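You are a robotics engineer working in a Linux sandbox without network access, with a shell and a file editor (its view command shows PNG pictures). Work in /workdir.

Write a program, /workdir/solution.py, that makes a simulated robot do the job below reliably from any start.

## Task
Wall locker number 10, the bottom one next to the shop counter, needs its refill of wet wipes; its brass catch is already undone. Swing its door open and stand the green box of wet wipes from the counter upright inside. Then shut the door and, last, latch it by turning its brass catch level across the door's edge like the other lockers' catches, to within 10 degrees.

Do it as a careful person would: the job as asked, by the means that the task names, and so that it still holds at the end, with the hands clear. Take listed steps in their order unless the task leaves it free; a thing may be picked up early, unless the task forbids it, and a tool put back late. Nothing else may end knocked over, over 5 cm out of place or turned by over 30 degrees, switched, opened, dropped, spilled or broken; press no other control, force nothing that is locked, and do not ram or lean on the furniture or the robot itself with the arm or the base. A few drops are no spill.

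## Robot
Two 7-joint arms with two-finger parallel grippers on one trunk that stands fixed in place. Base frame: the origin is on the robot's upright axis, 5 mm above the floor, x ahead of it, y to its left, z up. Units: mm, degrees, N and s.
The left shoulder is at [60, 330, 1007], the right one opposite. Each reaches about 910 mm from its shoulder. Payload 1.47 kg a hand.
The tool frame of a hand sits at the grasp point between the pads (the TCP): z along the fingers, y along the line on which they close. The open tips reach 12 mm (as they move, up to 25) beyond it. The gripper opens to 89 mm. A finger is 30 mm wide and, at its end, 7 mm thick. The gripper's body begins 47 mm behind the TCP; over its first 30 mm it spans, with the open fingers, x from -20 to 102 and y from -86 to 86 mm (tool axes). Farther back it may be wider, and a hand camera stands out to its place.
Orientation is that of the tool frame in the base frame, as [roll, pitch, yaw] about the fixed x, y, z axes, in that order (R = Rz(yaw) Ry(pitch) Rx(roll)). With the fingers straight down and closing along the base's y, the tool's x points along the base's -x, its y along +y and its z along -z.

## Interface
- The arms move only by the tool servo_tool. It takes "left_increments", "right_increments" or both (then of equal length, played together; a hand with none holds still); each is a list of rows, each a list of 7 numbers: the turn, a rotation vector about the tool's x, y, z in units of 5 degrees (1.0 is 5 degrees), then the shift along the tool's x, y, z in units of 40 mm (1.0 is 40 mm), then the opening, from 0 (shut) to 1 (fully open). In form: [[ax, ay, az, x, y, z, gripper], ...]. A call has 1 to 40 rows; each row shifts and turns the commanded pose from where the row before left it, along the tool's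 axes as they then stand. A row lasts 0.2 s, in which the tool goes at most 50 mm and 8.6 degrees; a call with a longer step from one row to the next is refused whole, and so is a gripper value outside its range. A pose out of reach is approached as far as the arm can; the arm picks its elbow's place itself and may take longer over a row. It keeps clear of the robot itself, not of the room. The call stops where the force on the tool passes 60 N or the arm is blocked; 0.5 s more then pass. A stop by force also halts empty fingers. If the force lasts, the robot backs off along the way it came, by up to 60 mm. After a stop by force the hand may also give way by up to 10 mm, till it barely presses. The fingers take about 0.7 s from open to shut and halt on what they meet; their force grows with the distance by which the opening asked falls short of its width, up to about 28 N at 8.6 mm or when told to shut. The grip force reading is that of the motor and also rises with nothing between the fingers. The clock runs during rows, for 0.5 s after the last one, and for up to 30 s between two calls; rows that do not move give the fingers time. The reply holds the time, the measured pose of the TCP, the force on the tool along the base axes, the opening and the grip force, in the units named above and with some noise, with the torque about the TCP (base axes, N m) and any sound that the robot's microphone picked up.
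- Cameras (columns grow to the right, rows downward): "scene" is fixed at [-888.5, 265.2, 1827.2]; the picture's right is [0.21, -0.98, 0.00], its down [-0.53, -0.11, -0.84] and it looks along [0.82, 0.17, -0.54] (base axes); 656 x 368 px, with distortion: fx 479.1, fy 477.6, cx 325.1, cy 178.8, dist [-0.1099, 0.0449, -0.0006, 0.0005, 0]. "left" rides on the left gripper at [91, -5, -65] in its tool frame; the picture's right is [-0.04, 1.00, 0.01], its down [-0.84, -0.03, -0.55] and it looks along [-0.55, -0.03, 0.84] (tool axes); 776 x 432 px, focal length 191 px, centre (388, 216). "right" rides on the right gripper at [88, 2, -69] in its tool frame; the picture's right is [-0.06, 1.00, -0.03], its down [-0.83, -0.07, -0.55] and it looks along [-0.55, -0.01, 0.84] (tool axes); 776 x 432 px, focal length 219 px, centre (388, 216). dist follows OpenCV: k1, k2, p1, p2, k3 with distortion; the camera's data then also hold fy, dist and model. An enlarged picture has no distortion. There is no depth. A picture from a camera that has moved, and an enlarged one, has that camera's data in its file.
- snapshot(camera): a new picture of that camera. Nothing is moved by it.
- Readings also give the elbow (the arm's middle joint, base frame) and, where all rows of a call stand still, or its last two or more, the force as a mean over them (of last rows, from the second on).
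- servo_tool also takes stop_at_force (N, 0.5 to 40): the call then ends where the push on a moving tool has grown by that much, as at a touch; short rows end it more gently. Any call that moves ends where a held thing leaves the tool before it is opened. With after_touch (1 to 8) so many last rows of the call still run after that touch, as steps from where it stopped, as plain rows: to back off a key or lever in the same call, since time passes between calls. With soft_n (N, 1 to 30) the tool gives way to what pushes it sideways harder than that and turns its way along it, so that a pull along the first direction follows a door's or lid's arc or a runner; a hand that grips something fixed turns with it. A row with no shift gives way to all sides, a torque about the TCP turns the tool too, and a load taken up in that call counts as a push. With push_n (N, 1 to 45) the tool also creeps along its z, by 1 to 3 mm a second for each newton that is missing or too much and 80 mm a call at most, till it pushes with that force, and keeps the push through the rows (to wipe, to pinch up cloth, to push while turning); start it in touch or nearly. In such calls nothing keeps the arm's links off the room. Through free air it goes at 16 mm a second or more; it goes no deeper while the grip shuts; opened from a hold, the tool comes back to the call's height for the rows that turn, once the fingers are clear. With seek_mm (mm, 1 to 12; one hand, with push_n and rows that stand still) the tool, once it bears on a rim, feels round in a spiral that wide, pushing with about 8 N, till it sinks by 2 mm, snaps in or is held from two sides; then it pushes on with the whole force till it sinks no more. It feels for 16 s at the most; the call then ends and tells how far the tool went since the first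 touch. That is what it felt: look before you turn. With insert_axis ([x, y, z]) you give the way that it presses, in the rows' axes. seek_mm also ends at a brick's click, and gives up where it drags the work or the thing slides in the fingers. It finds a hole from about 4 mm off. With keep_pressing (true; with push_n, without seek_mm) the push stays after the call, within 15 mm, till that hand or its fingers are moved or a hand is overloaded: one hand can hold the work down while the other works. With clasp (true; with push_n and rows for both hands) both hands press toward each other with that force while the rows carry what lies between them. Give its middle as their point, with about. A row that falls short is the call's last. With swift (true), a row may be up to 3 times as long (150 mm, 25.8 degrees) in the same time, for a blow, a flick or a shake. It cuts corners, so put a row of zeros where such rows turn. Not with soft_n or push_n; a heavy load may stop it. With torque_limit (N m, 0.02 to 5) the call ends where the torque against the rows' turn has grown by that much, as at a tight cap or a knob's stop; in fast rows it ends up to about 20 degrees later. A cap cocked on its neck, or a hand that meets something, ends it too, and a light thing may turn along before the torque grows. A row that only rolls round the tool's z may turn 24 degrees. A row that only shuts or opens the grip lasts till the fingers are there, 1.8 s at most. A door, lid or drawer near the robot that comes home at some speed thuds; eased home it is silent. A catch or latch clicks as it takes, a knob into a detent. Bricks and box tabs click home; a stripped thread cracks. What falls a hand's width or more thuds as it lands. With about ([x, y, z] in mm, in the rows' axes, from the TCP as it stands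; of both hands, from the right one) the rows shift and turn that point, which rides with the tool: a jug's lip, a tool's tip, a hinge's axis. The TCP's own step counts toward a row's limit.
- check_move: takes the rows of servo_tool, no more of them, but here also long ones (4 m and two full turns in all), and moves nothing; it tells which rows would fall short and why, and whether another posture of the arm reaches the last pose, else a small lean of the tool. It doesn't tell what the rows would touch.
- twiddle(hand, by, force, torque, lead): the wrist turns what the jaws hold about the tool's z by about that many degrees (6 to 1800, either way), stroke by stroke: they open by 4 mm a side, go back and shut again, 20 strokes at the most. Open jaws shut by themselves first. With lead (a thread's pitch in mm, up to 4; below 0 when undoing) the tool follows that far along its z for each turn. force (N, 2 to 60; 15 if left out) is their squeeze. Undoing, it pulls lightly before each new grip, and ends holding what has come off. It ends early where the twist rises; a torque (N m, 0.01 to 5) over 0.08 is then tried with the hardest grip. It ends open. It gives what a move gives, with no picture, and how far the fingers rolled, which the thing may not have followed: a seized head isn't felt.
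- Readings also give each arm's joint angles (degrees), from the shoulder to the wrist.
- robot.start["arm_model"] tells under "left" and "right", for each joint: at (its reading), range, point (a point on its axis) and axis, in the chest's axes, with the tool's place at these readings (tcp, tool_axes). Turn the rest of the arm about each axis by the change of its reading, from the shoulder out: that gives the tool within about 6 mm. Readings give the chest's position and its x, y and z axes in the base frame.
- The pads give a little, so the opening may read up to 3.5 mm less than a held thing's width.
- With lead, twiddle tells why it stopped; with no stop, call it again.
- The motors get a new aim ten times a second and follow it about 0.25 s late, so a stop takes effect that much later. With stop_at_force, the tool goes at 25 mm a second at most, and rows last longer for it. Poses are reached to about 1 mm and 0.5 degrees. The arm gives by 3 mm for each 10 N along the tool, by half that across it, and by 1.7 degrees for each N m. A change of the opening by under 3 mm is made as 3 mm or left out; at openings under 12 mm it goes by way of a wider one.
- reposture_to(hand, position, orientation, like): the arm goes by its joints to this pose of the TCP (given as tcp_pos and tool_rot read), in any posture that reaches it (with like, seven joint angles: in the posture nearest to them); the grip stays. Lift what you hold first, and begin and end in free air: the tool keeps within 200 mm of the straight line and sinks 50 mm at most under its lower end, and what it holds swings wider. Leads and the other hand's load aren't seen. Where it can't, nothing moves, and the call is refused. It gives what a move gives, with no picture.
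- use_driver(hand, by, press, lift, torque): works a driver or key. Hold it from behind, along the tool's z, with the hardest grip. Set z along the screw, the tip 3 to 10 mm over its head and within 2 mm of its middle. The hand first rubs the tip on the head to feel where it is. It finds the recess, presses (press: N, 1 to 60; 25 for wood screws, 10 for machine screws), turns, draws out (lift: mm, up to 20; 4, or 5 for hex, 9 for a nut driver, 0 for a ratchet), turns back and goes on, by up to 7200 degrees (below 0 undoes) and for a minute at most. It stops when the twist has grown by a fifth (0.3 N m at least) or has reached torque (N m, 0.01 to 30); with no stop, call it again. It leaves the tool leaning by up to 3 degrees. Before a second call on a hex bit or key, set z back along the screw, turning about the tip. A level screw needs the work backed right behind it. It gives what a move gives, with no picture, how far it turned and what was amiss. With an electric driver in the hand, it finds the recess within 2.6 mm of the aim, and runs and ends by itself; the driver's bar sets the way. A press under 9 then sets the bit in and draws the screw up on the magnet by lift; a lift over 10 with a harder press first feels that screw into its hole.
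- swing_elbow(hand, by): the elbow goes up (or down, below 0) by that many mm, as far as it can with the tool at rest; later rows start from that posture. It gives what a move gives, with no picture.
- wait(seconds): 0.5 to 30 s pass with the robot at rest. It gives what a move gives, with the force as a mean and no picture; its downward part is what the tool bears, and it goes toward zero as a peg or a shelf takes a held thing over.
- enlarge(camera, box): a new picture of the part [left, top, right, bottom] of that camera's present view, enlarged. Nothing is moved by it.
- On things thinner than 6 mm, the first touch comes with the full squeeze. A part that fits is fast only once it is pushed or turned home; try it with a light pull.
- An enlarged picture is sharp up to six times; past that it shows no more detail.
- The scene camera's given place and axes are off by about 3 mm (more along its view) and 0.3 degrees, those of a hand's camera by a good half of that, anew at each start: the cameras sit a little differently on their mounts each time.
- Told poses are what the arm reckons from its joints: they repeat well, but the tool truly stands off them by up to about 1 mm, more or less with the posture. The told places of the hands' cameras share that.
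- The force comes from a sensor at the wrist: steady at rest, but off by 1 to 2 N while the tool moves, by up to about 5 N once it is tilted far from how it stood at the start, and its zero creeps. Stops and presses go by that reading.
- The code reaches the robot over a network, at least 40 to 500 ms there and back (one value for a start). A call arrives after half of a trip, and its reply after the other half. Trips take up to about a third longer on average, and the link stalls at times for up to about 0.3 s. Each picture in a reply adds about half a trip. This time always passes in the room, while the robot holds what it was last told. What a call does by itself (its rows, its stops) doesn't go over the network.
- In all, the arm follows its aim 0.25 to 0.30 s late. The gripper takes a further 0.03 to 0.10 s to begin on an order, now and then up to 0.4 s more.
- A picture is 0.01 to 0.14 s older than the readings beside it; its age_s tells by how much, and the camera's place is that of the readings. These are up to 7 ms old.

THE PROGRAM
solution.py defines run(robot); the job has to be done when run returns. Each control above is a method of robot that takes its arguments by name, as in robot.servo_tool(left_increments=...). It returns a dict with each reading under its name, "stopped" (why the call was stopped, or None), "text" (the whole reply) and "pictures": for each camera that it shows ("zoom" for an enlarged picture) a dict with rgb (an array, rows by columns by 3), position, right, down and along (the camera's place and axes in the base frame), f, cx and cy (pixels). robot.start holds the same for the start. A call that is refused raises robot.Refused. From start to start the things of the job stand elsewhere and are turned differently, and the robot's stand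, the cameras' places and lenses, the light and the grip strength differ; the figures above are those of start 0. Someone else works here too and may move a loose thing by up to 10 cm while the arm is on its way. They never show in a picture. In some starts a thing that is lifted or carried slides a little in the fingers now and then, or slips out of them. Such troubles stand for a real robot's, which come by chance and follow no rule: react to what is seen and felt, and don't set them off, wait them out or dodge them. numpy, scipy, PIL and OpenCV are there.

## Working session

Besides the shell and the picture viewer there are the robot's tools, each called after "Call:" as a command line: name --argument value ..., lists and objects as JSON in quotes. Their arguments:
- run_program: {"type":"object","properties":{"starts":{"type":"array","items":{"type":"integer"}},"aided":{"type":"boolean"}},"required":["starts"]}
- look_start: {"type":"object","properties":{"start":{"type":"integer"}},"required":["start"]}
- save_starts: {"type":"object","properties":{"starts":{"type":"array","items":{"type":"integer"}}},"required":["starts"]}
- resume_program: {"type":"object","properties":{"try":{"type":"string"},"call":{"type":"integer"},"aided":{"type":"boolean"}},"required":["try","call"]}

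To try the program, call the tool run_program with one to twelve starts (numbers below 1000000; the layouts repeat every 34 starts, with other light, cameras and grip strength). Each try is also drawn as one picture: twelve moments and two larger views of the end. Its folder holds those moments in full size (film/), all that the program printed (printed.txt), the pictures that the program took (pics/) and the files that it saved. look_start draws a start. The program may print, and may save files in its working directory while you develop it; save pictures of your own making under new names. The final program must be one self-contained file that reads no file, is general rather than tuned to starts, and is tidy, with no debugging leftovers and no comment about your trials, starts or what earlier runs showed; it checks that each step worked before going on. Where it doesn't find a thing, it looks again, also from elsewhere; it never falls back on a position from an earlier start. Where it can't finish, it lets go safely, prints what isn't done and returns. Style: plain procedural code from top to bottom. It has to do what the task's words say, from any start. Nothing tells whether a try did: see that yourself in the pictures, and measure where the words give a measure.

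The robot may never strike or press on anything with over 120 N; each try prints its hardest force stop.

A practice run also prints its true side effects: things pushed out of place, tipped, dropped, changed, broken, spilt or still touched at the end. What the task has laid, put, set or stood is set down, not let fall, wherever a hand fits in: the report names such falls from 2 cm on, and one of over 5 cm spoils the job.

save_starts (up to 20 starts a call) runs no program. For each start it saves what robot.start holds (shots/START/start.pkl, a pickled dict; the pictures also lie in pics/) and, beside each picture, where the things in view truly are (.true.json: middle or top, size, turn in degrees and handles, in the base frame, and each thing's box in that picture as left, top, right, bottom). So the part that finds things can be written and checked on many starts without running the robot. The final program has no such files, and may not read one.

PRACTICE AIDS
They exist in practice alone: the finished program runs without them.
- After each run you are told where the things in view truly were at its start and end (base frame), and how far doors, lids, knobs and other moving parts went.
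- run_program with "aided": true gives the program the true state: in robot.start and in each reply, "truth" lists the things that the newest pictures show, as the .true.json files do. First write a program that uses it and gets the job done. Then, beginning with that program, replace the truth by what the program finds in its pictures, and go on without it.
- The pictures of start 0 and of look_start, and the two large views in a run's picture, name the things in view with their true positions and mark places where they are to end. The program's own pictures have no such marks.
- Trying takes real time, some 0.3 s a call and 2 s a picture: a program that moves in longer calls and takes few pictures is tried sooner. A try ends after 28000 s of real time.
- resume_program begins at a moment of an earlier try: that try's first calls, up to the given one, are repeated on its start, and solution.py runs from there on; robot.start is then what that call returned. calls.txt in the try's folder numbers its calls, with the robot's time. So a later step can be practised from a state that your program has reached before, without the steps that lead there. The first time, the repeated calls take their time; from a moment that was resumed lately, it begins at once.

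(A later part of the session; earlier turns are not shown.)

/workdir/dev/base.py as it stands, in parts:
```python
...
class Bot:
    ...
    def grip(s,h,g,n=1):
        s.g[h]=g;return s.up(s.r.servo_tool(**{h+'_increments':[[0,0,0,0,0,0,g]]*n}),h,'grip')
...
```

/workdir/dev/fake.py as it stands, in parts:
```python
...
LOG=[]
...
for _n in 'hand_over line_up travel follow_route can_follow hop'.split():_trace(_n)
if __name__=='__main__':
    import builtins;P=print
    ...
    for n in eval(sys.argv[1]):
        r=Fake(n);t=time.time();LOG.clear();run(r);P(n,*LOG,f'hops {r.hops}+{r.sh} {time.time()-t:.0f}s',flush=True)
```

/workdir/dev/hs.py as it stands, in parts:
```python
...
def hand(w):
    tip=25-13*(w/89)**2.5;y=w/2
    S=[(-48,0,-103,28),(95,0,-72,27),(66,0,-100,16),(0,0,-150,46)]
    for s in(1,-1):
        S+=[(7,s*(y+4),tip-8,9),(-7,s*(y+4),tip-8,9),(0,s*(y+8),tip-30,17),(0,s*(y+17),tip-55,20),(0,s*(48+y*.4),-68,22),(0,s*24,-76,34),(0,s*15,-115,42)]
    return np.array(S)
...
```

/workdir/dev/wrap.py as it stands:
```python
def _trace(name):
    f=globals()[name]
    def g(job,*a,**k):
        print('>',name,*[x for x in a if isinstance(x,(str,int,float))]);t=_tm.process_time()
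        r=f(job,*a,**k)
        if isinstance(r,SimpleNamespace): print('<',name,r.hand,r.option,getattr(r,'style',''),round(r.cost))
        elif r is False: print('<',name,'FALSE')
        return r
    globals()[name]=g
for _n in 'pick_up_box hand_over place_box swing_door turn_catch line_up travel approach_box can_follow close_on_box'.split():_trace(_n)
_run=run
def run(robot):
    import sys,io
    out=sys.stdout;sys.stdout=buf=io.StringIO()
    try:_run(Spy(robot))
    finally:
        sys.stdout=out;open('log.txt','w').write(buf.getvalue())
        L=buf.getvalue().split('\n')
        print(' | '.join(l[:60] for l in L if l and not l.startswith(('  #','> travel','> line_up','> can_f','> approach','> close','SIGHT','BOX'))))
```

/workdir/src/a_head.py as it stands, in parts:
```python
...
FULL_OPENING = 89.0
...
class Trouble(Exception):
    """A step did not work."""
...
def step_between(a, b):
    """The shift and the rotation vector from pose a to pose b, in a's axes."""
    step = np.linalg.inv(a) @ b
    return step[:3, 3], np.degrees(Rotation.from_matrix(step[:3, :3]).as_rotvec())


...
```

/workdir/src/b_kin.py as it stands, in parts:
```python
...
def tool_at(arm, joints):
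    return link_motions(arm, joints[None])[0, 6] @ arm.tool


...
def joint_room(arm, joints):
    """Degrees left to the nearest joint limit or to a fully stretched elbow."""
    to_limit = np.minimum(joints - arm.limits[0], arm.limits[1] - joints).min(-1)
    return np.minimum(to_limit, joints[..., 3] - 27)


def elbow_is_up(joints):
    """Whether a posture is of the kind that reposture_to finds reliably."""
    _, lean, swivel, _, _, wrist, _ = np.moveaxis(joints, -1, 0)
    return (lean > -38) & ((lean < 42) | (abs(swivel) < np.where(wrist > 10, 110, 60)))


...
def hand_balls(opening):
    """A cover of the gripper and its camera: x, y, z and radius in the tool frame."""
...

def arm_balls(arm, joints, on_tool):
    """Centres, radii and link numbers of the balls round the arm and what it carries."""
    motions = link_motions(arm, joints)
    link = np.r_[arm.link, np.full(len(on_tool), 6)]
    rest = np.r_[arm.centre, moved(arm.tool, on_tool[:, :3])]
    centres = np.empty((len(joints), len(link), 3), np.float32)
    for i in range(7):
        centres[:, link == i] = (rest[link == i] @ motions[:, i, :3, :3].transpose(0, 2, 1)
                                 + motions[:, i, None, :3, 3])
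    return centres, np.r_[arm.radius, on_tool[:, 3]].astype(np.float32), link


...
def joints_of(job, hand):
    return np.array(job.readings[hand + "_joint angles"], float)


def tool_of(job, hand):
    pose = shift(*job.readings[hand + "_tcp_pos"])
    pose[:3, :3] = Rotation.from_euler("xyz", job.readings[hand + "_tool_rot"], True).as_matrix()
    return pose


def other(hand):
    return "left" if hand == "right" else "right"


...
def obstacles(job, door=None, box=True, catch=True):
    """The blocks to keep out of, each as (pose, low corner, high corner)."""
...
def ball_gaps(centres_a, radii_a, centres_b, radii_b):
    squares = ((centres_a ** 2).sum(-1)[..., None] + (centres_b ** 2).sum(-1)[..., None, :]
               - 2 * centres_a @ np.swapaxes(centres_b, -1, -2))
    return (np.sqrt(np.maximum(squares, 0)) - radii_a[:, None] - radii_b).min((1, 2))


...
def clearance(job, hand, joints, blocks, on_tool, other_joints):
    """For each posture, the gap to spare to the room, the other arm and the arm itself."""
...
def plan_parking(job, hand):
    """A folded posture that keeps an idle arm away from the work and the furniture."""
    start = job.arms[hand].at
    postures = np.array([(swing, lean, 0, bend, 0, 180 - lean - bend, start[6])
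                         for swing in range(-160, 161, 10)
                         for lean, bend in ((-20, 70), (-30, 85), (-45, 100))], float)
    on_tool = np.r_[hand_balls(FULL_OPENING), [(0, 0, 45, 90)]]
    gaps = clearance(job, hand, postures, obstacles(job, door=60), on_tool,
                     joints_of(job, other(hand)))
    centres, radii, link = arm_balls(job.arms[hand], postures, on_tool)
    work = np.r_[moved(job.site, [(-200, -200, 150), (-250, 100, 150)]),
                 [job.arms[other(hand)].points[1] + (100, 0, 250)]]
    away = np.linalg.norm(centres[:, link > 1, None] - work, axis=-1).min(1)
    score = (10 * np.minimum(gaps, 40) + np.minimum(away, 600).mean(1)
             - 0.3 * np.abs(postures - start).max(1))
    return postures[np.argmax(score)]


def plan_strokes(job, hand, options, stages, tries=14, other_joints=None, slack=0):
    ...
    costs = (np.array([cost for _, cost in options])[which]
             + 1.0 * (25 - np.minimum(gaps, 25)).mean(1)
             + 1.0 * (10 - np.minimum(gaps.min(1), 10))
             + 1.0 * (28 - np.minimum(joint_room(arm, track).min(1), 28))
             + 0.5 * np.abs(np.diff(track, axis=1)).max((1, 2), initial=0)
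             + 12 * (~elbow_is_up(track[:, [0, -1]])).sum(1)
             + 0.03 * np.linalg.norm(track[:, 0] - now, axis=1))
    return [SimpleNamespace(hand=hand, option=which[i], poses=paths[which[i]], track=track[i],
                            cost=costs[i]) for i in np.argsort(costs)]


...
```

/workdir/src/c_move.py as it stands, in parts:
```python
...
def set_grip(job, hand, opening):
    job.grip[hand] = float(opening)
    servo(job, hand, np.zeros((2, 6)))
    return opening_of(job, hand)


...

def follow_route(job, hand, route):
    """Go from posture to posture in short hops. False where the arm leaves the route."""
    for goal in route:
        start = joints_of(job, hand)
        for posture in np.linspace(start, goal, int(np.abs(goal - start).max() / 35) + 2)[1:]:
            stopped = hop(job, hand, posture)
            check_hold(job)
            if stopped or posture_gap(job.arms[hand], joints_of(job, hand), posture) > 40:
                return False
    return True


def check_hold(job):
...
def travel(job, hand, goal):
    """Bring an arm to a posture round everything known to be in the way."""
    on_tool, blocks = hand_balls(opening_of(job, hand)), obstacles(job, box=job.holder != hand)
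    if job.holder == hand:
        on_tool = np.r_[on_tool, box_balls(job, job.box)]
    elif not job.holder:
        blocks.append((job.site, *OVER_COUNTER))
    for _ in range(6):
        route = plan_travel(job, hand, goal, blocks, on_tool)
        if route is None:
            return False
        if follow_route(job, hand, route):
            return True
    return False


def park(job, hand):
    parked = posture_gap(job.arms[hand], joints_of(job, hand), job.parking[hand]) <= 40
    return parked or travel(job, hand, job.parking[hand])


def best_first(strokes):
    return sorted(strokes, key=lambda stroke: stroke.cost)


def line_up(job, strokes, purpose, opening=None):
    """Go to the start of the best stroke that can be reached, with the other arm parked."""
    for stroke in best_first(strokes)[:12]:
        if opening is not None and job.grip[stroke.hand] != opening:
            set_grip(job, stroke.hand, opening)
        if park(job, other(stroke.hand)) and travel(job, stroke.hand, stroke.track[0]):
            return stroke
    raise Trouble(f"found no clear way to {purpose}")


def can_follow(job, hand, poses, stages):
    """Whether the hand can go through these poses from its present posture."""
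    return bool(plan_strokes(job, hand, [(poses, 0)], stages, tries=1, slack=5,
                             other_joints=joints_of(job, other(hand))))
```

```bash
cd /workdir && sed -i 's/((-20, 70), (-30, 85), (-45, 100))/((-10, 65), (-20, 70), (-30, 85))/' src/b_kin.py && python - <<'E'
s=open('dev/fake.py').read()
s=s.replace("if __name__=='__main__':","""_pt=plan_travel
def plan_travel(job,hand,goal,blocks,on_tool,**k):
    r=_pt(job,hand,goal,blocks,on_tool,**k)
    if r is None:
        E=np.array([joints_of(job,hand),goal]);o=joints_of(job,other(hand));import inspect
        m=f"\\n   {inspect.stack()[3].function} {hand[0]} {E[0].round()} {E[1].round()} gaps {clearance(job,hand,E,blocks,on_tool,o)} noroom {clearance(job,hand,E,[],on_tool,o)} other {o.round()}\\n"
        if sum(chr(10) in x for x in LOG)<2:LOG.append(' '.join(m.replace('. ',' ').split(' ')))
    return r
if __name__=='__main__':""")
s=s.replace("P(n,*LOG,","P(n,*[k+('*%d'%c if c>1 else '') for k,g in itertools.groupby(LOG) for c in [len(list(g))]],")
open('dev/fake.py','w').write(s)
E
cat > dev/fk.sh <<'E'
export OMP_NUM_THREADS=1; python dev/fake.py "range(0,17)" $1 > /tmp/a.txt 2>&1 & python dev/fake.py "range(17,34)" $1 >/tmp/b.txt 2>&1; wait; cat /tmp/a.txt /tmp/b.txt | sed 's/  */ /g' | cut -c1-260
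E
bash dev/fk.sh | grep -v '^[0-9]* box[^!]*Done'
```

```text
0 box:l10 
 hand_over l [-90 -2 -13 107 4 68 146.] [-28 -35 36 119 28 91 93.] gaps [ 1.1 29.9] noroom [29.9 29.9] other [ 20 -20 0 70 0 130 -124.]
 !travel 
 hand_over l [-90 -2 -13 107 4 68 146.] [-10 -15 30 107 13 92 48.] gaps [ 1.1 29.9] noroom [29.9 29.9] other [ 20 -20 0 70 0 130 -124.]
 !travel*3 HO20d !follow_route*6 !travel !follow_route*6 !travel !follow_route*6 !travel !follow_route*6 !travel knob:l50(90,50,0) HO20d !travel !follow_route !travel*4 !follow_route*6 !travel*3 !follow_route*6 !travel !follow_route*6 !travel*2 !follow_route*6
1 box:l12 HO20d knob:l33(120,25,25) 
 park l [-40 23 -4 88 44 136 102.] [ 160 -10 0 65 0 125 -138.] gaps [29.9 24.6] noroom [29.9 24.6] other [ -30 -20 0 70 0 130 -124.]
 !travel locker:r23 knob:l37(120,25,25) 
 park l [-32 -35 47 144 140 29 122.] [ 160 -10 0 65 0 125 -138.] gaps [29.8 24.6] noroom [29.8 24.6] other [ -30 -20 0 70 0 130 -124.]
 !travel catch:l23 Done hops 65+0 5s
2 box:l24 HO20d knob:l35(270,-25,0) HO20d locker:l17 
 line_up l [-11 8 37 117 76 -39 118.] [ -65 23 21 82 44 118 -122.] gaps [29.9 23.4] noroom [29.9 23.4] other [ -10 -20 0 70 0 130 -129.]
 !travel 
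 line_up l [-11 8 37 117 76 -39 118.] [-71 36 26 85 54 123 147.] gaps [ 29.9 -11 ] noroom [29.9 29.9] other [ -10 -20 0 70 0 130 -129.]
 !travel*2 knob:l36(210,25,25) catch:l21 Done hops 68+0 5s
3 !follow_route box:l12 HO10d knob:l35(180,25,25) 
 park l [-38 6 -24 102 46 122 46.] [ 160 -10 0 65 0 125 -136.] gaps [29.9 24.3] noroom [29.9 24.3] other [ -10 -30 0 85 0 125 -124.]
 !travel 
 park l [-38 6 -24 102 46 122 46.] [ 160 -10 0 65 0 125 -136.] gaps [29.9 24.3] noroom [29.9 24.3] other [ -10 -30 0 85 0 125 -124.]
 !travel*5 could not pass the box to the other hand Not done hops 24+1 5s
4 box:l17 
 hand_over r [ 160 -10 0 65 0 125 -137.] [ 55 -31 -22 134 51 50 97.] gaps [29.9 29.8] noroom [29.9 29.8] other [ 28 -35 -15 132 30 73 -82.]
 !travel 
 hand_over r [ 160 -10 0 65 0 125 -137.] [ 26 -36 -24 142 59 74 77.] gaps [29.9 25.7] noroom [29.9 25.7] other [-24 -35 37 126 59 82 -89.]
 !travel HO20d !travel*12 found no clear way to the door's knob Not done hops 20+0 7s
5 box:r23 
 park r [ 18 48 14 60 37 20 -57.] [ 160 -10 0 65 0 125 -139.] gaps [ 6.4 29.8] noroom [29.8 29.8] other [ -50 -20 0 70 0 130 -134.]
 !travel 
 park r [ 18 48 14 60 37 20 -57.] [ 160 -10 0 65 0 125 -139.] gaps [ 6.4 29.8] noroom [29.8 29.8] other [ -50 -20 0 70 0 130 -134.]
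 !travel*11 found no clear way to the door's knob Not done hops 6+0 4s
6 box:r37 HO10d knob:r55(270,-25,25) 
 park r [ 29 60 -41 52 -37 146 21.] [-150 -10 0 65 0 125 140.] gaps [24.2 29.8] noroom [24.2 29.8] other [ 0 -20 0 70 0 130 -125.]
 !travel 
 park r [ 29 60 -41 52 -37 146 21.] [-150 -10 0 65 0 125 140.] gaps [24.2 29.8] noroom [24.2 29.8] other [ 0 -20 0 70 0 130 -125.]
 !travel*5 could not pass the box to the other hand Not done hops 27+0 4s
8 box:r45 HO20u knob:r61(270,-25,50) 
 park r [ 56 74 -81 65 -18 114 2.] [ 160 -10 0 65 0 125 -135.] gaps [29.8 29.9] noroom [29.8 29.9] other [ 0 -10 0 65 0 125 -126.]
 !travel 
 park r [ 56 74 -81 65 -18 114 2.] [ 160 -10 0 65 0 125 -135.] gaps [29.8 29.9] noroom [29.8 29.9] other [ 0 -10 0 65 0 125 -126.]
 !travel*5 could not pass the box to the other hand Not done hops 22+0 4s
9 found no clear way to the box Not done hops 0+0 0s
10 box:r11 HO20u !follow_route*6 !travel knob:r57(90,25,-25) HO20d locker:r30 
 line_up r [-24 -37 2 156 95 -51 111.] [ -8 25 -8 57 -12 137 -24.] gaps [29.8 6 ] noroom [29.8 29.8] other [ 0 -10 0 65 0 125 -125.]
 !travel knob:r63(270,25,-25) !follow_route*3 catch:r53 Done hops 53+16 5s
11 box:r10 
 park r [ 54 50 -33 55 -14 43 -126.] [ 160 -10 0 65 0 125 -138.] gaps [27.9 29.9] noroom [29.9 29.9] other [ -60 -10 0 65 0 125 -133.]
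 !travel 
 park r [ 54 50 -33 55 -14 43 -126.] [ 160 -10 0 65 0 125 -138.] gaps [27.9 29.9] noroom [29.9 29.9] other [ -60 -10 0 65 0 125 -133.]
 !travel*11 found no clear way to the door's knob Not done hops 6+0 4s
12 box:l35 
 hand_over r [ 160 -10 0 65 0 125 -136.] [ 18 -34 7 120 -121 -42 -61.] gaps [29.8 29.8] noroom [29.8 29.8] other [ 20 -19 -20 107 54 102 -103.]
 !travel 
 hand_over r [ 160 -10 0 65 0 125 -136.] [ 11 -32 14 130 -119 -41 -67.] gaps [29.8 29.8] noroom [29.8 29.8] other [ 43 -25 -38 129 46 82 -114.]
 !travel*3 HO30d !travel*4 knob:l45(270,-25,25) !travel*9 locker:r11 !travel*12 found no clear way to the door's knob Not done hops 49+0 11s
13 box:l9 HO30u knob:l37(330,-25,-25) 
 park l [-66 37 28 66 37 128 -89.] [ 160 -10 0 65 0 125 -142.] gaps [29.9 25.4] noroom [29.9 25.4] other [ 0 -20 0 70 0 130 -128.]
 !travel 
 park l [-66 37 28 66 37 128 -89.] [ 160 -10 0 65 0 125 -142.] gaps [29.9 25.4] noroom [29.9 25.4] other [ 0 -20 0 70 0 130 -128.]
 !travel*5 could not pass the box to the other hand Not done hops 23+0 5s
14 box:l8 
 hand_over r [ 160 -10 0 65 0 125 -137.] [ 30 -29 -7 140 74 61 77.] gaps [29.8 25.8] noroom [29.8 25.8] other [-18 -31 7 142 70 95 65.]
 !travel HO20d 
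 park r [ 49 -21 -8 123 71 47 92.] [ 160 -10 0 65 0 125 -137.] gaps [29.8 29.8] noroom [29.8 29.8] other [-15 -23 -12 110 64 115 83.]
 !travel*12 found no clear way to the door's knob Not done hops 20+0 8s
15 box:l13 
 hand_over r [ 160 -10 0 65 0 125 -139.] [ 66 -38 -30 126 48 50 105.] gaps [29.9 29.8] noroom [29.9 29.8] other [ 27 -35 -22 120 47 84 -84.]
 !travel 
 hand_over r [ 160 -10 0 65 0 125 -139.] [-30 -32 12 122 75 108 83.] gaps [29.9 27.3] noroom [29.9 27.3] other [ 19 -29 -1 120 58 74 -81.]
 !travel*3 HO20d !travel*12 found no clear way to the door's knob Not done hops 25+0 6s
16 box:r14 
 park r [ 27 49 -1 59 39 17 -43.] [ 160 -10 0 65 0 125 -136.] gaps [-3 29.8] noroom [29.8 29.8] other [ -50 -10 0 65 0 125 -133.]
 !travel 
 park r [ 27 49 -1 59 39 17 -43.] [ 160 -10 0 65 0 125 -136.] gaps [-3 29.8] noroom [29.8 29.8] other [ -50 -10 0 65 0 125 -133.]
 !travel*11 found no clear way to the door's knob Not done hops 7+0 4s
17 
 park r [ 49 10 7 52 -1 118 -125.] [ 160 -20 0 70 0 130 -125.] gaps [29.8 29.8] noroom [29.8 29.8] other [-74 -26 31 84 15 118 141.]
 !travel 
 park r [ 49 10 7 52 -1 118 -125.] [ 160 -20 0 70 0 130 -125.] gaps [29.8 29.8] noroom [29.8 29.8] other [-74 -26 31 84 15 118 141.]
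 !travel*11 found no clear way to the box Not done hops 0+0 4s
18 box:l10 
 hand_over r [ 160 -10 0 65 0 125 -137.] [ 18 -29 2 139 77 66 76.] gaps [29.8 25.6] noroom [29.8 25.6] other [ 7 -33 -1 130 38 80 90.]
 !travel HO20d 
 park r [ 65 -23 -21 123 65 42 95.] [ 160 -10 0 65 0 125 -137.] gaps [29.8 29.8] noroom [29.8 29.8] other [-34 -15 14 76 49 123 95.]
 !travel*12 found no clear way to the door's knob Not done hops 23+0 7s
19 box:l12 HO20d knob:l34(120,25,25) HO20d locker:l14 
 line_up l [ 19 -3 7 129 80 -42 122.] [-45 10 -16 97 46 124 47.] gaps [29.8 22.6] noroom [29.8 29.9] other [ -10 -20 0 70 0 130 -124.]
 !travel 
 line_up l [ 19 -3 7 129 80 -42 122.] [-48 34 -4 72 46 143 105.] gaps [29.8 27.9] noroom [29.8 27.9] other [ -10 -20 0 70 0 130 -124.]
 !travel*2 knob:l36(330,-25,-25) catch:l20 Done hops 67+0 5s
20 box:r10 HO30u knob:r62(270,0,50) 
 park r [ 32 60 -15 44 -63 139 19.] [-130 -20 0 70 0 130 148.] gaps [29.8 29.8] noroom [29.8 29.8] other [ 0 -30 0 85 0 125 -127.]
 !travel 
 park r [ 32 60 -15 44 -63 139 19.] [-130 -20 0 70 0 130 148.] gaps [29.8 29.8] noroom [29.8 29.8] other [ 0 -30 0 85 0 125 -127.]
 !travel*5 could not pass the box to the other hand Not done hops 13+0 3s
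21 box:l9 
 hand_over r [ 160 -10 0 65 0 125 -137.] [ 12 -29 6 139 79 69 76.] gaps [29.8 25.6] noroom [29.8 25.6] other [-21 -34 26 123 38 88 90.]
 !travel 
 hand_over r [ 160 -10 0 65 0 125 -137.] [ 13 -32 12 129 -121 -41 -64.] gaps [29.8 29.8] noroom [29.8 29.8] other [-17 -20 26 112 31 96 68.]
 !travel*4 !follow_route*6 !travel could not pass the box to the other hand Not done hops 25+9 3s
22 box:l12 HO30u knob:l37(120,25,0) HO20d locker:l16 knob:l30(180,25,25) !follow_route*2 catch:l21 Done hops 51+2 5s
23 
 park r [ 47 4 5 59 -0 116 -128.] [ 160 -10 0 65 0 125 -127.] gaps [29.8 29.8] noroom [29.8 29.8] other [ 53 -32 -7 72 -6 140 -138.]
 !travel 
 park r [ 47 4 5 59 -0 116 -128.] [ 160 -10 0 65 0 125 -127.] gaps [29.8 29.8] noroom [29.8 29.8] other [ 53 -32 -7 72 -6 140 -138.]
 !travel*11 found no clear way to the box Not done hops 0+0 4s
24 box:r11 HO10u knob:r61(270,-25,50) 
 park r [ 43 51 -42 69 -46 121 21.] [ 160 -10 0 65 0 125 -134.] gaps [29.8 29.9] noroom [29.8 29.9] other [ 0 -10 0 65 0 125 -126.]
 !travel 
 park r [ 43 51 -42 69 -46 121 21.] [ 160 -10 0 65 0 125 -134.] gaps [29.8 29.9] noroom [29.8 29.9] other [ 0 -10 0 65 0 125 -126.]
 !travel*5 could not pass the box to the other hand Not done hops 16+0 5s
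25 box:l10 
 hand_over r [ 160 -10 0 65 0 125 -136.] [ 53 -32 -22 136 52 50 94.] gaps [29.8 29.9] noroom [29.8 29.9] other [ -7 -32 14 125 32 85 93.]
 !travel 
 hand_over r [ 160 -10 0 65 0 125 -136.] [ 52 -21 -27 112 -120 -64 -83.] gaps [29.8 19.4] noroom [29.8 29.9] other [ 1 -38 7 106 29 107 106.]
 !travel*5 could not pass the box to the other hand Not done hops 19+0 4s
26 box:l11 
 hand_over r [ 160 -10 0 65 0 125 -140.] [ 23 -35 -22 143 60 75 73.] gaps [29.8 25 ] noroom [29.8 25 ] other [ 10 -27 14 127 44 69 -80.]
 !travel 
 hand_over r [ 160 -10 0 65 0 125 -140.] [ 29 -30 -7 139 74 61 78.] gaps [29.8 26 ] noroom [29.8 26 ] other [ 25 -34 -14 131 30 75 -83.]
 !travel HO20d !travel*12 found no clear way to the door's knob Not done hops 21+0 7s
28 box:l38 
 hand_over r [ 160 -10 0 65 0 125 -139.] [128 -6 -32 109 -63 89 -75.] gaps [29.9 29.9] noroom [29.9 29.9] other [ 43 -1 -7 96 -8 100 35.]
 !travel 
 hand_over r [ 160 -10 0 65 0 125 -139.] [ 82 -37 -3 140 -63 50 -99.] gaps [29.9 29.9] noroom [29.9 29.9] other [ 31 -2 -1 97 -1 102 59.]
 !travel*5 could not pass the box to the other hand Not done hops 17+0 3s
29 box:l11 HO20u knob:l33(120,25,25) 
 park l [-45 30 -6 75 46 143 105.] [ 160 -10 0 65 0 125 -137.] gaps [27.8 24.4] noroom [27.8 24.4] other [ -10 -20 0 70 0 130 -124.]
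 !travel 
 park l [-45 30 -6 75 46 143 105.] [ 160 -10 0 65 0 125 -137.] gaps [27.8 24.4] noroom [27.8 24.4] other [ -10 -20 0 70 0 130 -124.]
 !travel*5 could not pass the box to the other hand Not done hops 23+0 6s
30 box:l14 HO20d knob:l35(0,-25,-25) 
 park l [ -24 4 -26 103 47 122 -132.] [ 160 -10 0 65 0 125 -143.] gaps [23.7 25.6] noroom [23.7 25.6] other [ -30 -30 0 85 0 125 -125.]
 !travel 
 park l [ -24 4 -26 103 47 122 -132.] [ 160 -10 0 65 0 125 -143.] gaps [23.7 25.6] noroom [23.7 25.6] other [ -30 -30 0 85 0 125 -125.]
 !travel locker:r29 !travel knob:l34(300,-25,-25) catch:l21 Done hops 57+0 4s
31 box:l13 
 hand_over r [ 160 -10 0 65 0 125 -139.] [ 30 -29 -7 140 75 60 77.] gaps [29.8 25.8] noroom [29.8 25.8] other [ 55 -37 -28 128 4 73 -61.]
 !travel HO30d 
 park r [ 89 -16 -24 124 142 -13 34.] [ 160 -10 0 65 0 125 -139.] gaps [26.4 29.8] noroom [26.4 29.8] other [ 70 -17 -50 90 11 104 -96.]
 !travel*12 found no clear way to the door's knob Not done hops 17+0 5s
32 box:l13 
 hand_over r [ 160 -10 0 65 0 125 -137.] [ 47 -30 -16 134 55 53 94.] gaps [29.8 15.1] noroom [29.8 29.8] other [ 27 -31 -9 126 18 77 -73.]
 !travel 
 hand_over r [ 160 -10 0 65 0 125 -137.] [ 3 -35 19 136 -110 -44 -76.] gaps [29.8 29.7] noroom [29.8 29.7] other [ 60 -23 -37 113 11 87 -94.]
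 !travel*3 HO30d !travel*12 found no clear way to the door's knob Not done hops 19+3 6s
33 box:l14 
 hand_over r [ 160 -10 0 65 0 125 -137.] [ 58 -32 -24 134 49 48 98.] gaps [29.8 29.8] noroom [29.8 29.8] other [ -0 -33 0 135 51 82 -100.]
 !travel 
 hand_over r [ 160 -10 0 65 0 125 -137.] [ 64 -36 -28 123 49 52 106.] gaps [29.8 29.8] noroom [29.8 29.8] other [ 24 -31 -16 113 41 88 -79.]
 !travel HO30d !travel*12 found no clear way to the door's knob Not done hops 22+0 7s
```

```bash
cd /workdir && python - <<'E'
s=open('src/b_kin.py').read()
s=s.replace("range(-160, 161, 10)","range(-70, 21, 10)")
a=s.index("def plan_travel")
s=s[:a]+'''def plan_travel(job, hand, goal, blocks, on_tool):
    """Postures that lead to the goal along clear straight lines of the joints, or None."""
    arm, others = job.arms[hand], joints_of(job, other(hand))
    ends = np.array([joints_of(job, hand), goal])
    end_gaps = clearance(job, hand, ends, blocks, on_tool, others)
    weights = np.array([1, 1.2, 0.8, 0.8, 0.4, 0.5, 0.2])

    def roomy(postures):
        from_ends = np.abs(postures[:, None] - ends).max(-1)
        wanted = np.minimum((end_gaps - 3 + 0.3 * from_ends).min(1), 15)
        return clearance(job, hand, postures, blocks, on_tool, others) >= wanted

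    def clear_lines(froms, tos):
        froms, tos = np.broadcast_arrays(np.atleast_2d(froms), np.atleast_2d(tos))
        clear = np.ones(len(froms), bool)
        for count in (2, 4, 8, 16, 32, 64, 128):
            open_ = np.flatnonzero(clear & (np.abs(tos - froms).max(1) > count * 1.2))
            if len(open_):
                share = np.arange(1, count, 2)[:, None, None] / count
                between = froms[open_] + share * (tos - froms)[open_]
                clear[open_] = roomy(between.reshape(-1, 7)).reshape(len(share), -1).all(0)
        return clear

    def length(route):
        return np.linalg.norm(np.diff(route, axis=0) * weights, axis=1).sum()

    def shortened(route):
        if len(route) < 3:
            return route
        skipped = np.flatnonzero(clear_lines(route[0], route[1:])).max(initial=0)
        return [route[0]] + shortened(route[1 + skipped:])

    if clear_lines(*ends)[0]:
        return [goal]
    trees = [[ends[0]]], [[goal]]
    for _ in range(12):
        tips = [np.array([branch[-1] for branch in tree]) for tree in trees]
        vias = np.concatenate([np.linspace(*ends, 200)] + [job.random.choice(t, 150) for t in tips])
        vias += job.random.normal(0, job.random.uniform(5, 40, (len(vias), 1)), vias.shape)
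        vias = vias[(joint_room(arm, vias) > 8) & elbow_is_up(vias) & roomy(vias)]
        grown = []
        for tree, tip in zip(trees, tips):
            parents = np.argmin(np.linalg.norm((vias[:, None] - tip) * weights, axis=-1)
                                + [0.3 * length(branch) for branch in tree], axis=1)
            grown.append({i: tree[parents[i]] + [vias[i]]
                          for i in np.flatnonzero(clear_lines(tip[parents], vias))})
            tree += grown[-1].values()
        routes = [grown[0][i] + grown[1][i][-2::-1] for i in grown[0] if i in grown[1]]
        if routes:
            return shortened(min(routes, key=length))[1:]
    return None


'''
open('src/b_kin.py','w').write(s)

s=open('src/c_move.py').read()
s=s.replace('''        if follow_route(job, hand, route):
            return True
''','''        follow_route(job, hand, route)
        way, rotation = step_between(tool_of(job, hand), tool_at(job.arms[hand], goal))
        if np.linalg.norm(way) < 10 and np.linalg.norm(rotation) < 4:
            return True
''').replace("for _ in range(6):\n        route","for _ in range(8):\n        route")
s=s.replace('''in short hops. False where the arm leaves the route."""''','''in short hops, for as long as the arm keeps to the route."""''').replace('''> 40:
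                return False
    return True
''','''> 40:
                return
''')
a=s.index("def line_up");b=s.index("def can_follow")
s=s[:a]+'''def go_to_start(job, stroke):
    """Bring a hand to where its stroke begins. The other arm is parked if it is in the way."""
    hand, idle = stroke.hand, other(stroke.hand)
    swept, radii, _ = arm_balls(job.arms[hand], stroke.track, LOADED_HAND)
    resting, _, _ = arm_balls(job.arms[idle], joints_of(job, idle)[None], LOADED_HAND)
    if ball_gaps(swept, radii, resting, radii).min() > 60 and travel(job, hand, stroke.track[0]):
        return True
    return ((park(job, idle) or park(job, hand) and park(job, idle))
            and travel(job, hand, stroke.track[0]))


def line_up(job, strokes, purpose, opening=None):
    """Go to the start of the best stroke that can be reached and followed."""
    for stroke in best_first(strokes)[:12]:
        if opening is not None and job.grip[stroke.hand] != opening:
            set_grip(job, stroke.hand, opening)
        if go_to_start(job, stroke) and can_follow(job, stroke.hand, stroke.poses, stroke.stages):
            return stroke
    raise Trouble(f"found no clear way to {purpose}")


'''+s[b:]
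open('src/c_move.py','w').write(s)
s=open('src/b_kin.py').read()
s=s.replace('''def arm_balls(''','''LOADED_HAND = np.r_[hand_balls(FULL_OPENING), [(0, 0, 45, 90)]]


def arm_balls(''').replace('''    on_tool = np.r_[hand_balls(FULL_OPENING), [(0, 0, 45, 90)]]
    gaps = clearance(job, hand, postures, obstacles(job, door=60), on_tool,''','''    gaps = clearance(job, hand, postures, obstacles(job, door=60), LOADED_HAND,''').replace("arm_balls(job.arms[hand], postures, on_tool)\n    work","arm_balls(job.arms[hand], postures, LOADED_HAND)\n    work")
s=s.replace("cost=costs[i]) for i","stages=stages, cost=costs[i]) for i")
open('src/b_kin.py','w').write(s)
E
bash dev/fk.sh
```

```text
0 box:l10 HO30u !can_follow !travel*2 knob:l46(150,50,50) HO30d locker:l40 knob:l48(180,50,50) catch:l66 Done hops 52+27 4s
1 box:l12 HO20d knob:l33(120,25,25) locker:r22 knob:l30(300,-25,-25) catch:l21 Done hops 55+0 3s
2 box:l24 HO10d knob:l35(270,-25,0) HO20d locker:l18 knob:l30(180,25,25) catch:l22 Done hops 48+0 4s
3 box:l12 HO10d knob:l35(180,25,25) HO20d locker:l15 knob:l36(300,-25,-25) catch:l21 Done hops 61+1 4s
4 box:l17 HO30d knob:l45(270,-25,25) locker:r8 knob:l46(270,25,-25) catch:l23 Done hops 47+0 3s
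5 box:r23 knob:l47(270,-25,25) HO10d locker:l47 knob:l47(270,25,-25) catch:l23 Done hops 46+0 3s
6 box:r37 HO10d knob:r54(270,-25,25) HO20d locker:r15 knob:r65(270,25,-25) !can_follow*6 !travel*10 catch:r63 Done hops 57+93 4s
7 box:l12 HO20u knob:l33(150,25,25) HO20d locker:l14 knob:l33(120,25,25) catch:l23 Done hops 54+0 4s
8 box:r45 HO20u knob:r61(270,-25,50) HO20d locker:r12 knob:r61(270,50,-25) catch:r30 Done hops 54+0 3s
9 found no clear way to the box Not done hops 0+0 0s
10 box:r11 HO20u knob:r46(180,50,50) HO30d locker:r22 knob:r52(180,50,50) catch:r57 Done hops 39+12 4s
11 box:r10 knob:l47(270,-25,25) locker:r27 knob:l46(270,25,-25) catch:l23 Done hops 36+0 2s
12 box:l35 HO20d knob:l45(270,-25,25) locker:r8 knob:l46(270,25,-25) catch:l24 Done hops 50+0 3s
13 box:l9 HO30u knob:l31(180,25,25) HO20d locker:l16 knob:l35(150,25,25) catch:l23 Done hops 54+0 5s
14 box:l8 HO30d knob:l38(270,-25,0) locker:r9 knob:l37(270,0,-25) catch:l22 Done hops 54+0 5s
15 box:l13 HO20d knob:l45(270,-25,25) locker:r9 knob:l46(270,25,-25) catch:l23 Done hops 50+0 3s
16 box:r14 knob:l47(270,-25,25) HO10u HO20d locker:r11 knob:l46(270,25,-25) catch:l25 Done hops 54+0 4s
17 box:l9 HO30u knob:l33(330,-25,-25) HO20d locker:l17 knob:l34(150,25,25) catch:l22 Done hops 44+0 4s
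18 box:l10 HO20d knob:l32(180,25,25) locker:r9 knob:l30(0,-25,-25) catch:l20 Done hops 63+0 4s
19 box:l12 HO20d knob:l33(120,25,25) HO20d locker:l14 knob:l33(180,25,25) catch:l21 Done hops 50+0 4s
20 box:r10 HO30u knob:r62(270,0,50) HO20d locker:r12 knob:r80(270,50,-25) catch:r26 Done hops 40+0 3s
21 box:l9 HO20d knob:l45(90,25,-25) locker:r8 knob:l45(270,25,-25) catch:l21 Done hops 51+0 4s
22 box:l12 HO10u knob:l37(330,-25,-25) HO10u locker:l18 knob:l39(150,25,25) catch:l21 Done hops 42+0 4s
23 box:l10 HO30u knob:l41(150,50,50) HO20d locker:l13 knob:l37(150,50,50) catch:r26 Done hops 58+0 5s
24 box:r11 HO10u knob:r61(270,-25,50) HO20d locker:r12 knob:r60(270,50,-25) catch:r30 Done hops 48+0 3s
25 box:l10 HO30d knob:l37(90,25,0) locker:r8 knob:l30(0,-25,-25) catch:l19 Done hops 49+0 3s
26 box:l11 HO20d knob:l45(270,-25,25) locker:r9 knob:l46(270,25,-25) catch:l23 Done hops 49+0 3s
27 box:l12 HO20d knob:l49(270,-25,25) locker:r8 knob:l51(270,25,-25) catch:r25 Done hops 64+0 4s
28 box:l38 HO30d knob:l36(0,-25,-25) locker:r9 knob:l34(330,-25,-25) catch:l21 Done hops 36+0 3s
29 box:l11 HO20u knob:l33(120,25,25) HO20d locker:l15 knob:l32(180,25,25) catch:l23 Done hops 51+0 5s
30 box:l14 HO20d knob:l36(300,-25,-25) locker:r31 knob:l29(330,-25,-25) catch:l21 Done hops 38+0 3s
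31 box:l13 HO30d knob:l38(270,-25,0) locker:r8 knob:l31(0,-25,-25) catch:l20 Done hops 43+0 3s
32 box:l13 HO30d knob:l39(300,-25,0) locker:r8 knob:l36(330,-25,-25) catch:l20 Done hops 43+0 3s
33 box:l14 HO30d knob:l45(270,-25,25) locker:r8 knob:l46(270,25,-25) catch:l22 Done hops 49+0 3s
```

```bash
cd /workdir && cat src/*.py dev/spy.py dev/aid.py dev/wrap.py > solution.py
```

```text
(no output)
```

Call:
run_program --starts '[4,3,8]' --aided true

```text
start 4: the program ran to its end; ended at 262 s after 151 calls; force stops 0; side effects: wet wipes box broken; wet wipes box is still touched; picture: runs/011_start4/film.png
truly, at the start (base frame, mm): locker ten door middle [675.0, -233.0, 1141.0], turned to 0.0 degrees (shut 0.0, open 88.0); wet wipes box middle [806.0, 125.0, 931.0], turned -60.0 degrees; locker ten catch middle [563.0, -325.0, 1169.0], turned to 90.0 degrees (shut 0.0, open 90.0); locker eight door middle [469.0, -437.0, 1381.0], turned to 0.0 degrees (shut 0.0, open 88.0); locker eleven door middle [469.0, -437.0, 1141.0], turned to 0.0 degrees (shut 0.0, open 88.0); locker seven catch middle [569.0, -318.0, 1400.0], turned to -0.0 degrees (shut 0.0, open 90.0); locker eleven catch middle [363.0, -523.0, 1160.0], turned to -0.0 degrees (shut 0.0, open 90.0); locker seven door middle [675.0, -233.0, 1381.0], turned to 0.0 degrees (shut 0.0, open 88.0); locker nine door middle [263.0, -641.0, 1381.0], turned to 0.0 degrees (shut 0.0, open 88.0); locker twelve door middle [263.0, -641.0, 1141.0], turned to 0.0 degrees (shut 0.0, open 88.0)
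truly, at the end (base frame, mm): locker ten door middle [675.0, -233.0, 1141.0], turned to 0.0 degrees (shut 0.0, open 88.0); wet wipes box middle [375.0, -124.0, 1217.0], turned -117.0 degrees; locker ten catch middle [563.0, -325.0, 1169.0], turned to 90.0 degrees (shut 0.0, open 90.0); locker eight door middle [469.0, -437.0, 1381.0], turned to 0.0 degrees (shut 0.0, open 88.0); locker seven catch middle [569.0, -318.0, 1400.0], turned to -0.0 degrees (shut 0.0, open 90.0); locker eleven door middle [469.0, -437.0, 1141.0], turned to 0.0 degrees (shut 0.0, open 88.0); locker eleven catch middle [363.0, -523.0, 1160.0], turned to -0.0 degrees (shut 0.0, open 90.0); locker seven door middle [675.0, -233.0, 1381.0], turned to 0.0 degrees (shut 0.0, open 88.0); locker nine door middle [263.0, -641.0, 1381.0], turned to 0.0 degrees (shut 0.0, open 88.0); locker twelve door middle [263.0, -641.0, 1141.0], turned to 0.0 degrees (shut 0.0, open 88.0)
truly, parts that move: locker ten door turns from 0 (shut) to 88 (open) degrees: 0 at the start, 0 to 0 on the way, 0 at the end; locker ten catch turns from 0 (shut) to 90 (open) degrees: 90 at the start, 90 to 90 on the way, 90 at the end; locker eight door turns from 0 (shut) to 88 (open) degrees: 0 at the start, 0 to 0 on the way, 0 at the end; locker eleven door turns from 0 (shut) to 88 (open) degrees: 0 at the start, 0 to 0 on the way, 0 at the end; locker seven catch turns from 0 (shut) to 90 (open) degrees: -0 at the start, -0 to -0 on the way, -0 at the end; locker eleven catch turns from 0 (shut) to 90 (open) degrees: -0 at the start, -0 to -0 on the way, -0 at the end; locker seven door turns from 0 (shut) to 88 (open) degrees: 0 at the start, 0 to 0 on the way, 0 at the end; locker nine door turns from 0 (shut) to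 88 (open) degrees: 0 at the start, 0 to 0 on the way, 0 at the end
> pick_up_box | < line_up left 460  17 | < approach_box FALSE | < line_up left 472  52 | > hand_over | < close_on_box FALSE | < close_on_box FALSE | < close_on_box FALSE | < close_on_box FALSE | < close_on_box FALSE | < close_on_box FALSE | could not pass the box to the other hand | Not done

start 3: the program ran to its end; ended at 236 s after 118 calls; force stops 0; side effects: none; picture: runs/011_start3/film.png
truly, at the start (base frame, mm): locker ten door middle [628.0, 354.0, 1145.0], turned to 0.0 degrees (shut 0.0, open 88.0); wet wipes box middle [497.0, 645.0, 941.0], turned 13.0 degrees; locker ten catch middle [629.0, 209.0, 1173.0], turned to 90.0 degrees (shut 0.0, open 90.0); locker eight door middle [659.0, 66.0, 1385.0], turned to 0.0 degrees (shut 0.0, open 88.0); locker eleven door middle [659.0, 66.0, 1145.0], turned to 0.0 degrees (shut 0.0, open 88.0); locker eleven catch middle [659.0, -70.0, 1164.0], turned to -0.0 degrees (shut 0.0, open 90.0); locker eight catch middle [659.0, -70.0, 1404.0], turned to -0.0 degrees (shut 0.0, open 90.0); locker seven catch middle [629.0, 218.0, 1404.0], turned to -0.0 degrees (shut 0.0, open 90.0); locker seven door middle [628.0, 354.0, 1385.0], turned to 0.0 degrees (shut 0.0, open 88.0)
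truly, at the end (base frame, mm): locker ten door middle [628.0, 354.0, 1145.0], turned to 0.0 degrees (shut 0.0, open 88.0); locker ten catch middle [629.0, 218.0, 1164.0], turned to 0.0 degrees (shut 0.0, open 90.0); locker eleven door middle [659.0, 66.0, 1145.0], turned to 0.0 degrees (shut 0.0, open 88.0); locker seven catch middle [629.0, 218.0, 1404.0], turned to -0.0 degrees (shut 0.0, open 90.0); locker eight door middle [659.0, 66.0, 1385.0], turned to 0.0 degrees (shut 0.0, open 88.0); locker seven door middle [628.0, 354.0, 1385.0], turned to 0.0 degrees (shut 0.0, open 88.0); locker eleven catch middle [659.0, -70.0, 1164.0], turned to -0.0 degrees (shut 0.0, open 90.0); locker eight catch middle [659.0, -70.0, 1404.0], turned to -0.0 degrees (shut 0.0, open 90.0); locker twelve door middle [690.0, -222.0, 1145.0], turned to 0.0 degrees (shut 0.0, open 88.0); locker nine door middle [690.0, -222.0, 1385.0], turned to 0.0 degrees (shut 0.0, open 88.0); locker twelve catch middle [690.0, -358.0, 1164.0], turned to -0.0 degrees (shut 0.0, open 90.0); strawberry cologne bottle middle [428.0, -566.0, 1283.0], turned -160.0 degrees; strawberry cologne bottle middle [496.0, -559.0, 1283.0], turned -161.0 degrees
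truly, parts that move: locker ten door turns from 0 (shut) to 88 (open) degrees: 0 at the start, 0 to 83.3 on the way, 0 at the end; locker ten catch turns from 0 (shut) to 90 (open) degrees: 90 at the start, -0 to 90 on the way, 0 at the end; locker eight door turns from 0 (shut) to 88 (open) degrees: 0 at the start, 0 to 0 on the way, 0 at the end; locker eleven door turns from 0 (shut) to 88 (open) degrees: 0 at the start, 0 to 0 on the way, 0 at the end; locker eleven catch turns from 0 (shut) to 90 (open) degrees: -0 at the start, -0 to -0 on the way, -0 at the end; locker eight catch turns from 0 (shut) to 90 (open) degrees: -0 at the start, -0 to -0 on the way, -0 at the end; locker seven catch turns from 0 (shut) to 90 (open) degrees: -0 at the start, -0 to -0 on the way, -0 at the end; locker seven door turns from 0 (shut) to 88 (open) degrees: 0 at the start, 0 to 0 on the way, 0 at the end
> pick_up_box | < line_up left 768  12 | > hand_over | > swing_door 84.0 | < line_up left 106 (180, 25, 25) 35 | > hand_over | > place_box | < line_up left 13  15 | STOWED [ 102.8 -123.5   63. ] | > swing_door 0 | < line_up left 106 (180, 25, 25) 33 | > turn_catch | < line_up left 1  22 | Done

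start 8: the program ran to its end; ended at 112 s after 64 calls; force stops 0; side effects: wet wipes box broken; wet wipes box was dropped, not set down; wet wipes box was let fall 7 cm into its place; picture: runs/011_start8/film.png
truly, at the start (base frame, mm): locker ten door middle [390.0, -639.0, 1153.0], turned to 0.0 degrees (shut 0.0, open 88.0); wet wipes box middle [738.0, -500.0, 946.0], turned -95.0 degrees; locker ten catch middle [246.0, -631.0, 1182.0], turned to 90.0 degrees (shut 0.0, open 90.0); locker seven catch middle [255.0, -630.0, 1413.0], turned to -0.0 degrees (shut 0.0, open 90.0); locker seven door middle [390.0, -639.0, 1393.0], turned to 0.0 degrees (shut 0.0, open 88.0); locker eight door middle [101.0, -650.0, 1393.0], turned to 0.0 degrees (shut 0.0, open 88.0); locker eleven door middle [101.0, -650.0, 1153.0], turned to 0.0 degrees (shut 0.0, open 88.0)
truly, at the end (base frame, mm): locker ten door middle [390.0, -639.0, 1153.0], turned to 0.0 degrees (shut 0.0, open 88.0); wet wipes box middle [773.0, -483.0, 946.0], turned -90.0 degrees; locker ten catch middle [246.0, -631.0, 1182.0], turned to 90.0 degrees (shut 0.0, open 90.0); till one key middle [942.0, -559.0, 1048.0], slid to -0.0 (shut 0.0, open 2.0); card reader five key middle [733.0, -336.0, 917.0], slid to -0.0 (shut 0.0, open 2.0); card reader enter key middle [708.0, -363.0, 911.0], slid to -0.0 (shut 0.0, open 2.0); card reader middle [771.0, -322.0, 913.0], turned -69.0 degrees; card reader cancel key middle [696.0, -332.0, 911.0], slid to -0.0 (shut 0.0, open 2.0); till five key middle [966.0, -582.0, 1055.0], slid to -0.0 (shut 0.0, open 2.0); ticket button middle [986.0, -272.0, 991.0], slid to -0.0 (shut 0.0, open 4.0); till cash drawer middle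 [968.0, -583.0, 923.0], slid to -0.0 (shut 0.0, open 300.0); till cash key middle [925.0, -704.0, 1040.0], slid to -0.0 (shut 0.0, open 2.0); visit card middle [762.0, -161.0, 888.0], turned -67.0 degrees; printer cover middle [1052.0, -240.0, 993.0], turned to -0.0 degrees (shut 0.0, open 90.0); ticket printer middle [1021.0, -241.0, 937.0], turned -88.0 degrees; till void key middle [994.0, -701.0, 1062.0], slid to -0.0 (shut 0.0, open 2.0)
truly, parts that move: locker ten door turns from 0 (shut) to 88 (open) degrees: 0 at the start, 0 to 0 on the way, 0 at the end; locker ten catch turns from 0 (shut) to 90 (open) degrees: 90 at the start, 90 to 90 on the way, 90 at the end; locker seven catch turns from 0 (shut) to 90 (open) degrees: -0 at the start, -0 to -0 on the way, -0 at the end; locker seven door turns from 0 (shut) to 88 (open) degrees: 0 at the start, 0 to 0 on the way, 0 at the end; locker eight door turns from 0 (shut) to 88 (open) degrees: 0 at the start, 0 to 0 on the way, 0 at the end; locker eleven door turns from 0 (shut) to 88 (open) degrees: 0 at the start, 0 to 0 on the way, 0 at the end; card reader cancel key slides from 0 (shut) to 2 (open) mm: -0 at the start, -0 to -0 on the way, -0 at the end; card reader enter key slides from 0 (shut) to 2 (open) mm: -0 at the start, -0 to -0 on the way, -0 at the end
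> pick_up_box | < line_up right 328  45 | < line_up right 584  67 | < close_on_box FALSE | < line_up right 668  72 | < close_on_box FALSE | < line_up right 668  74 | < close_on_box FALSE | < line_up right 668  78 | < close_on_box FALSE | < line_up right 668  78 | < close_on_box FALSE | could not pick up the box | Not done
```

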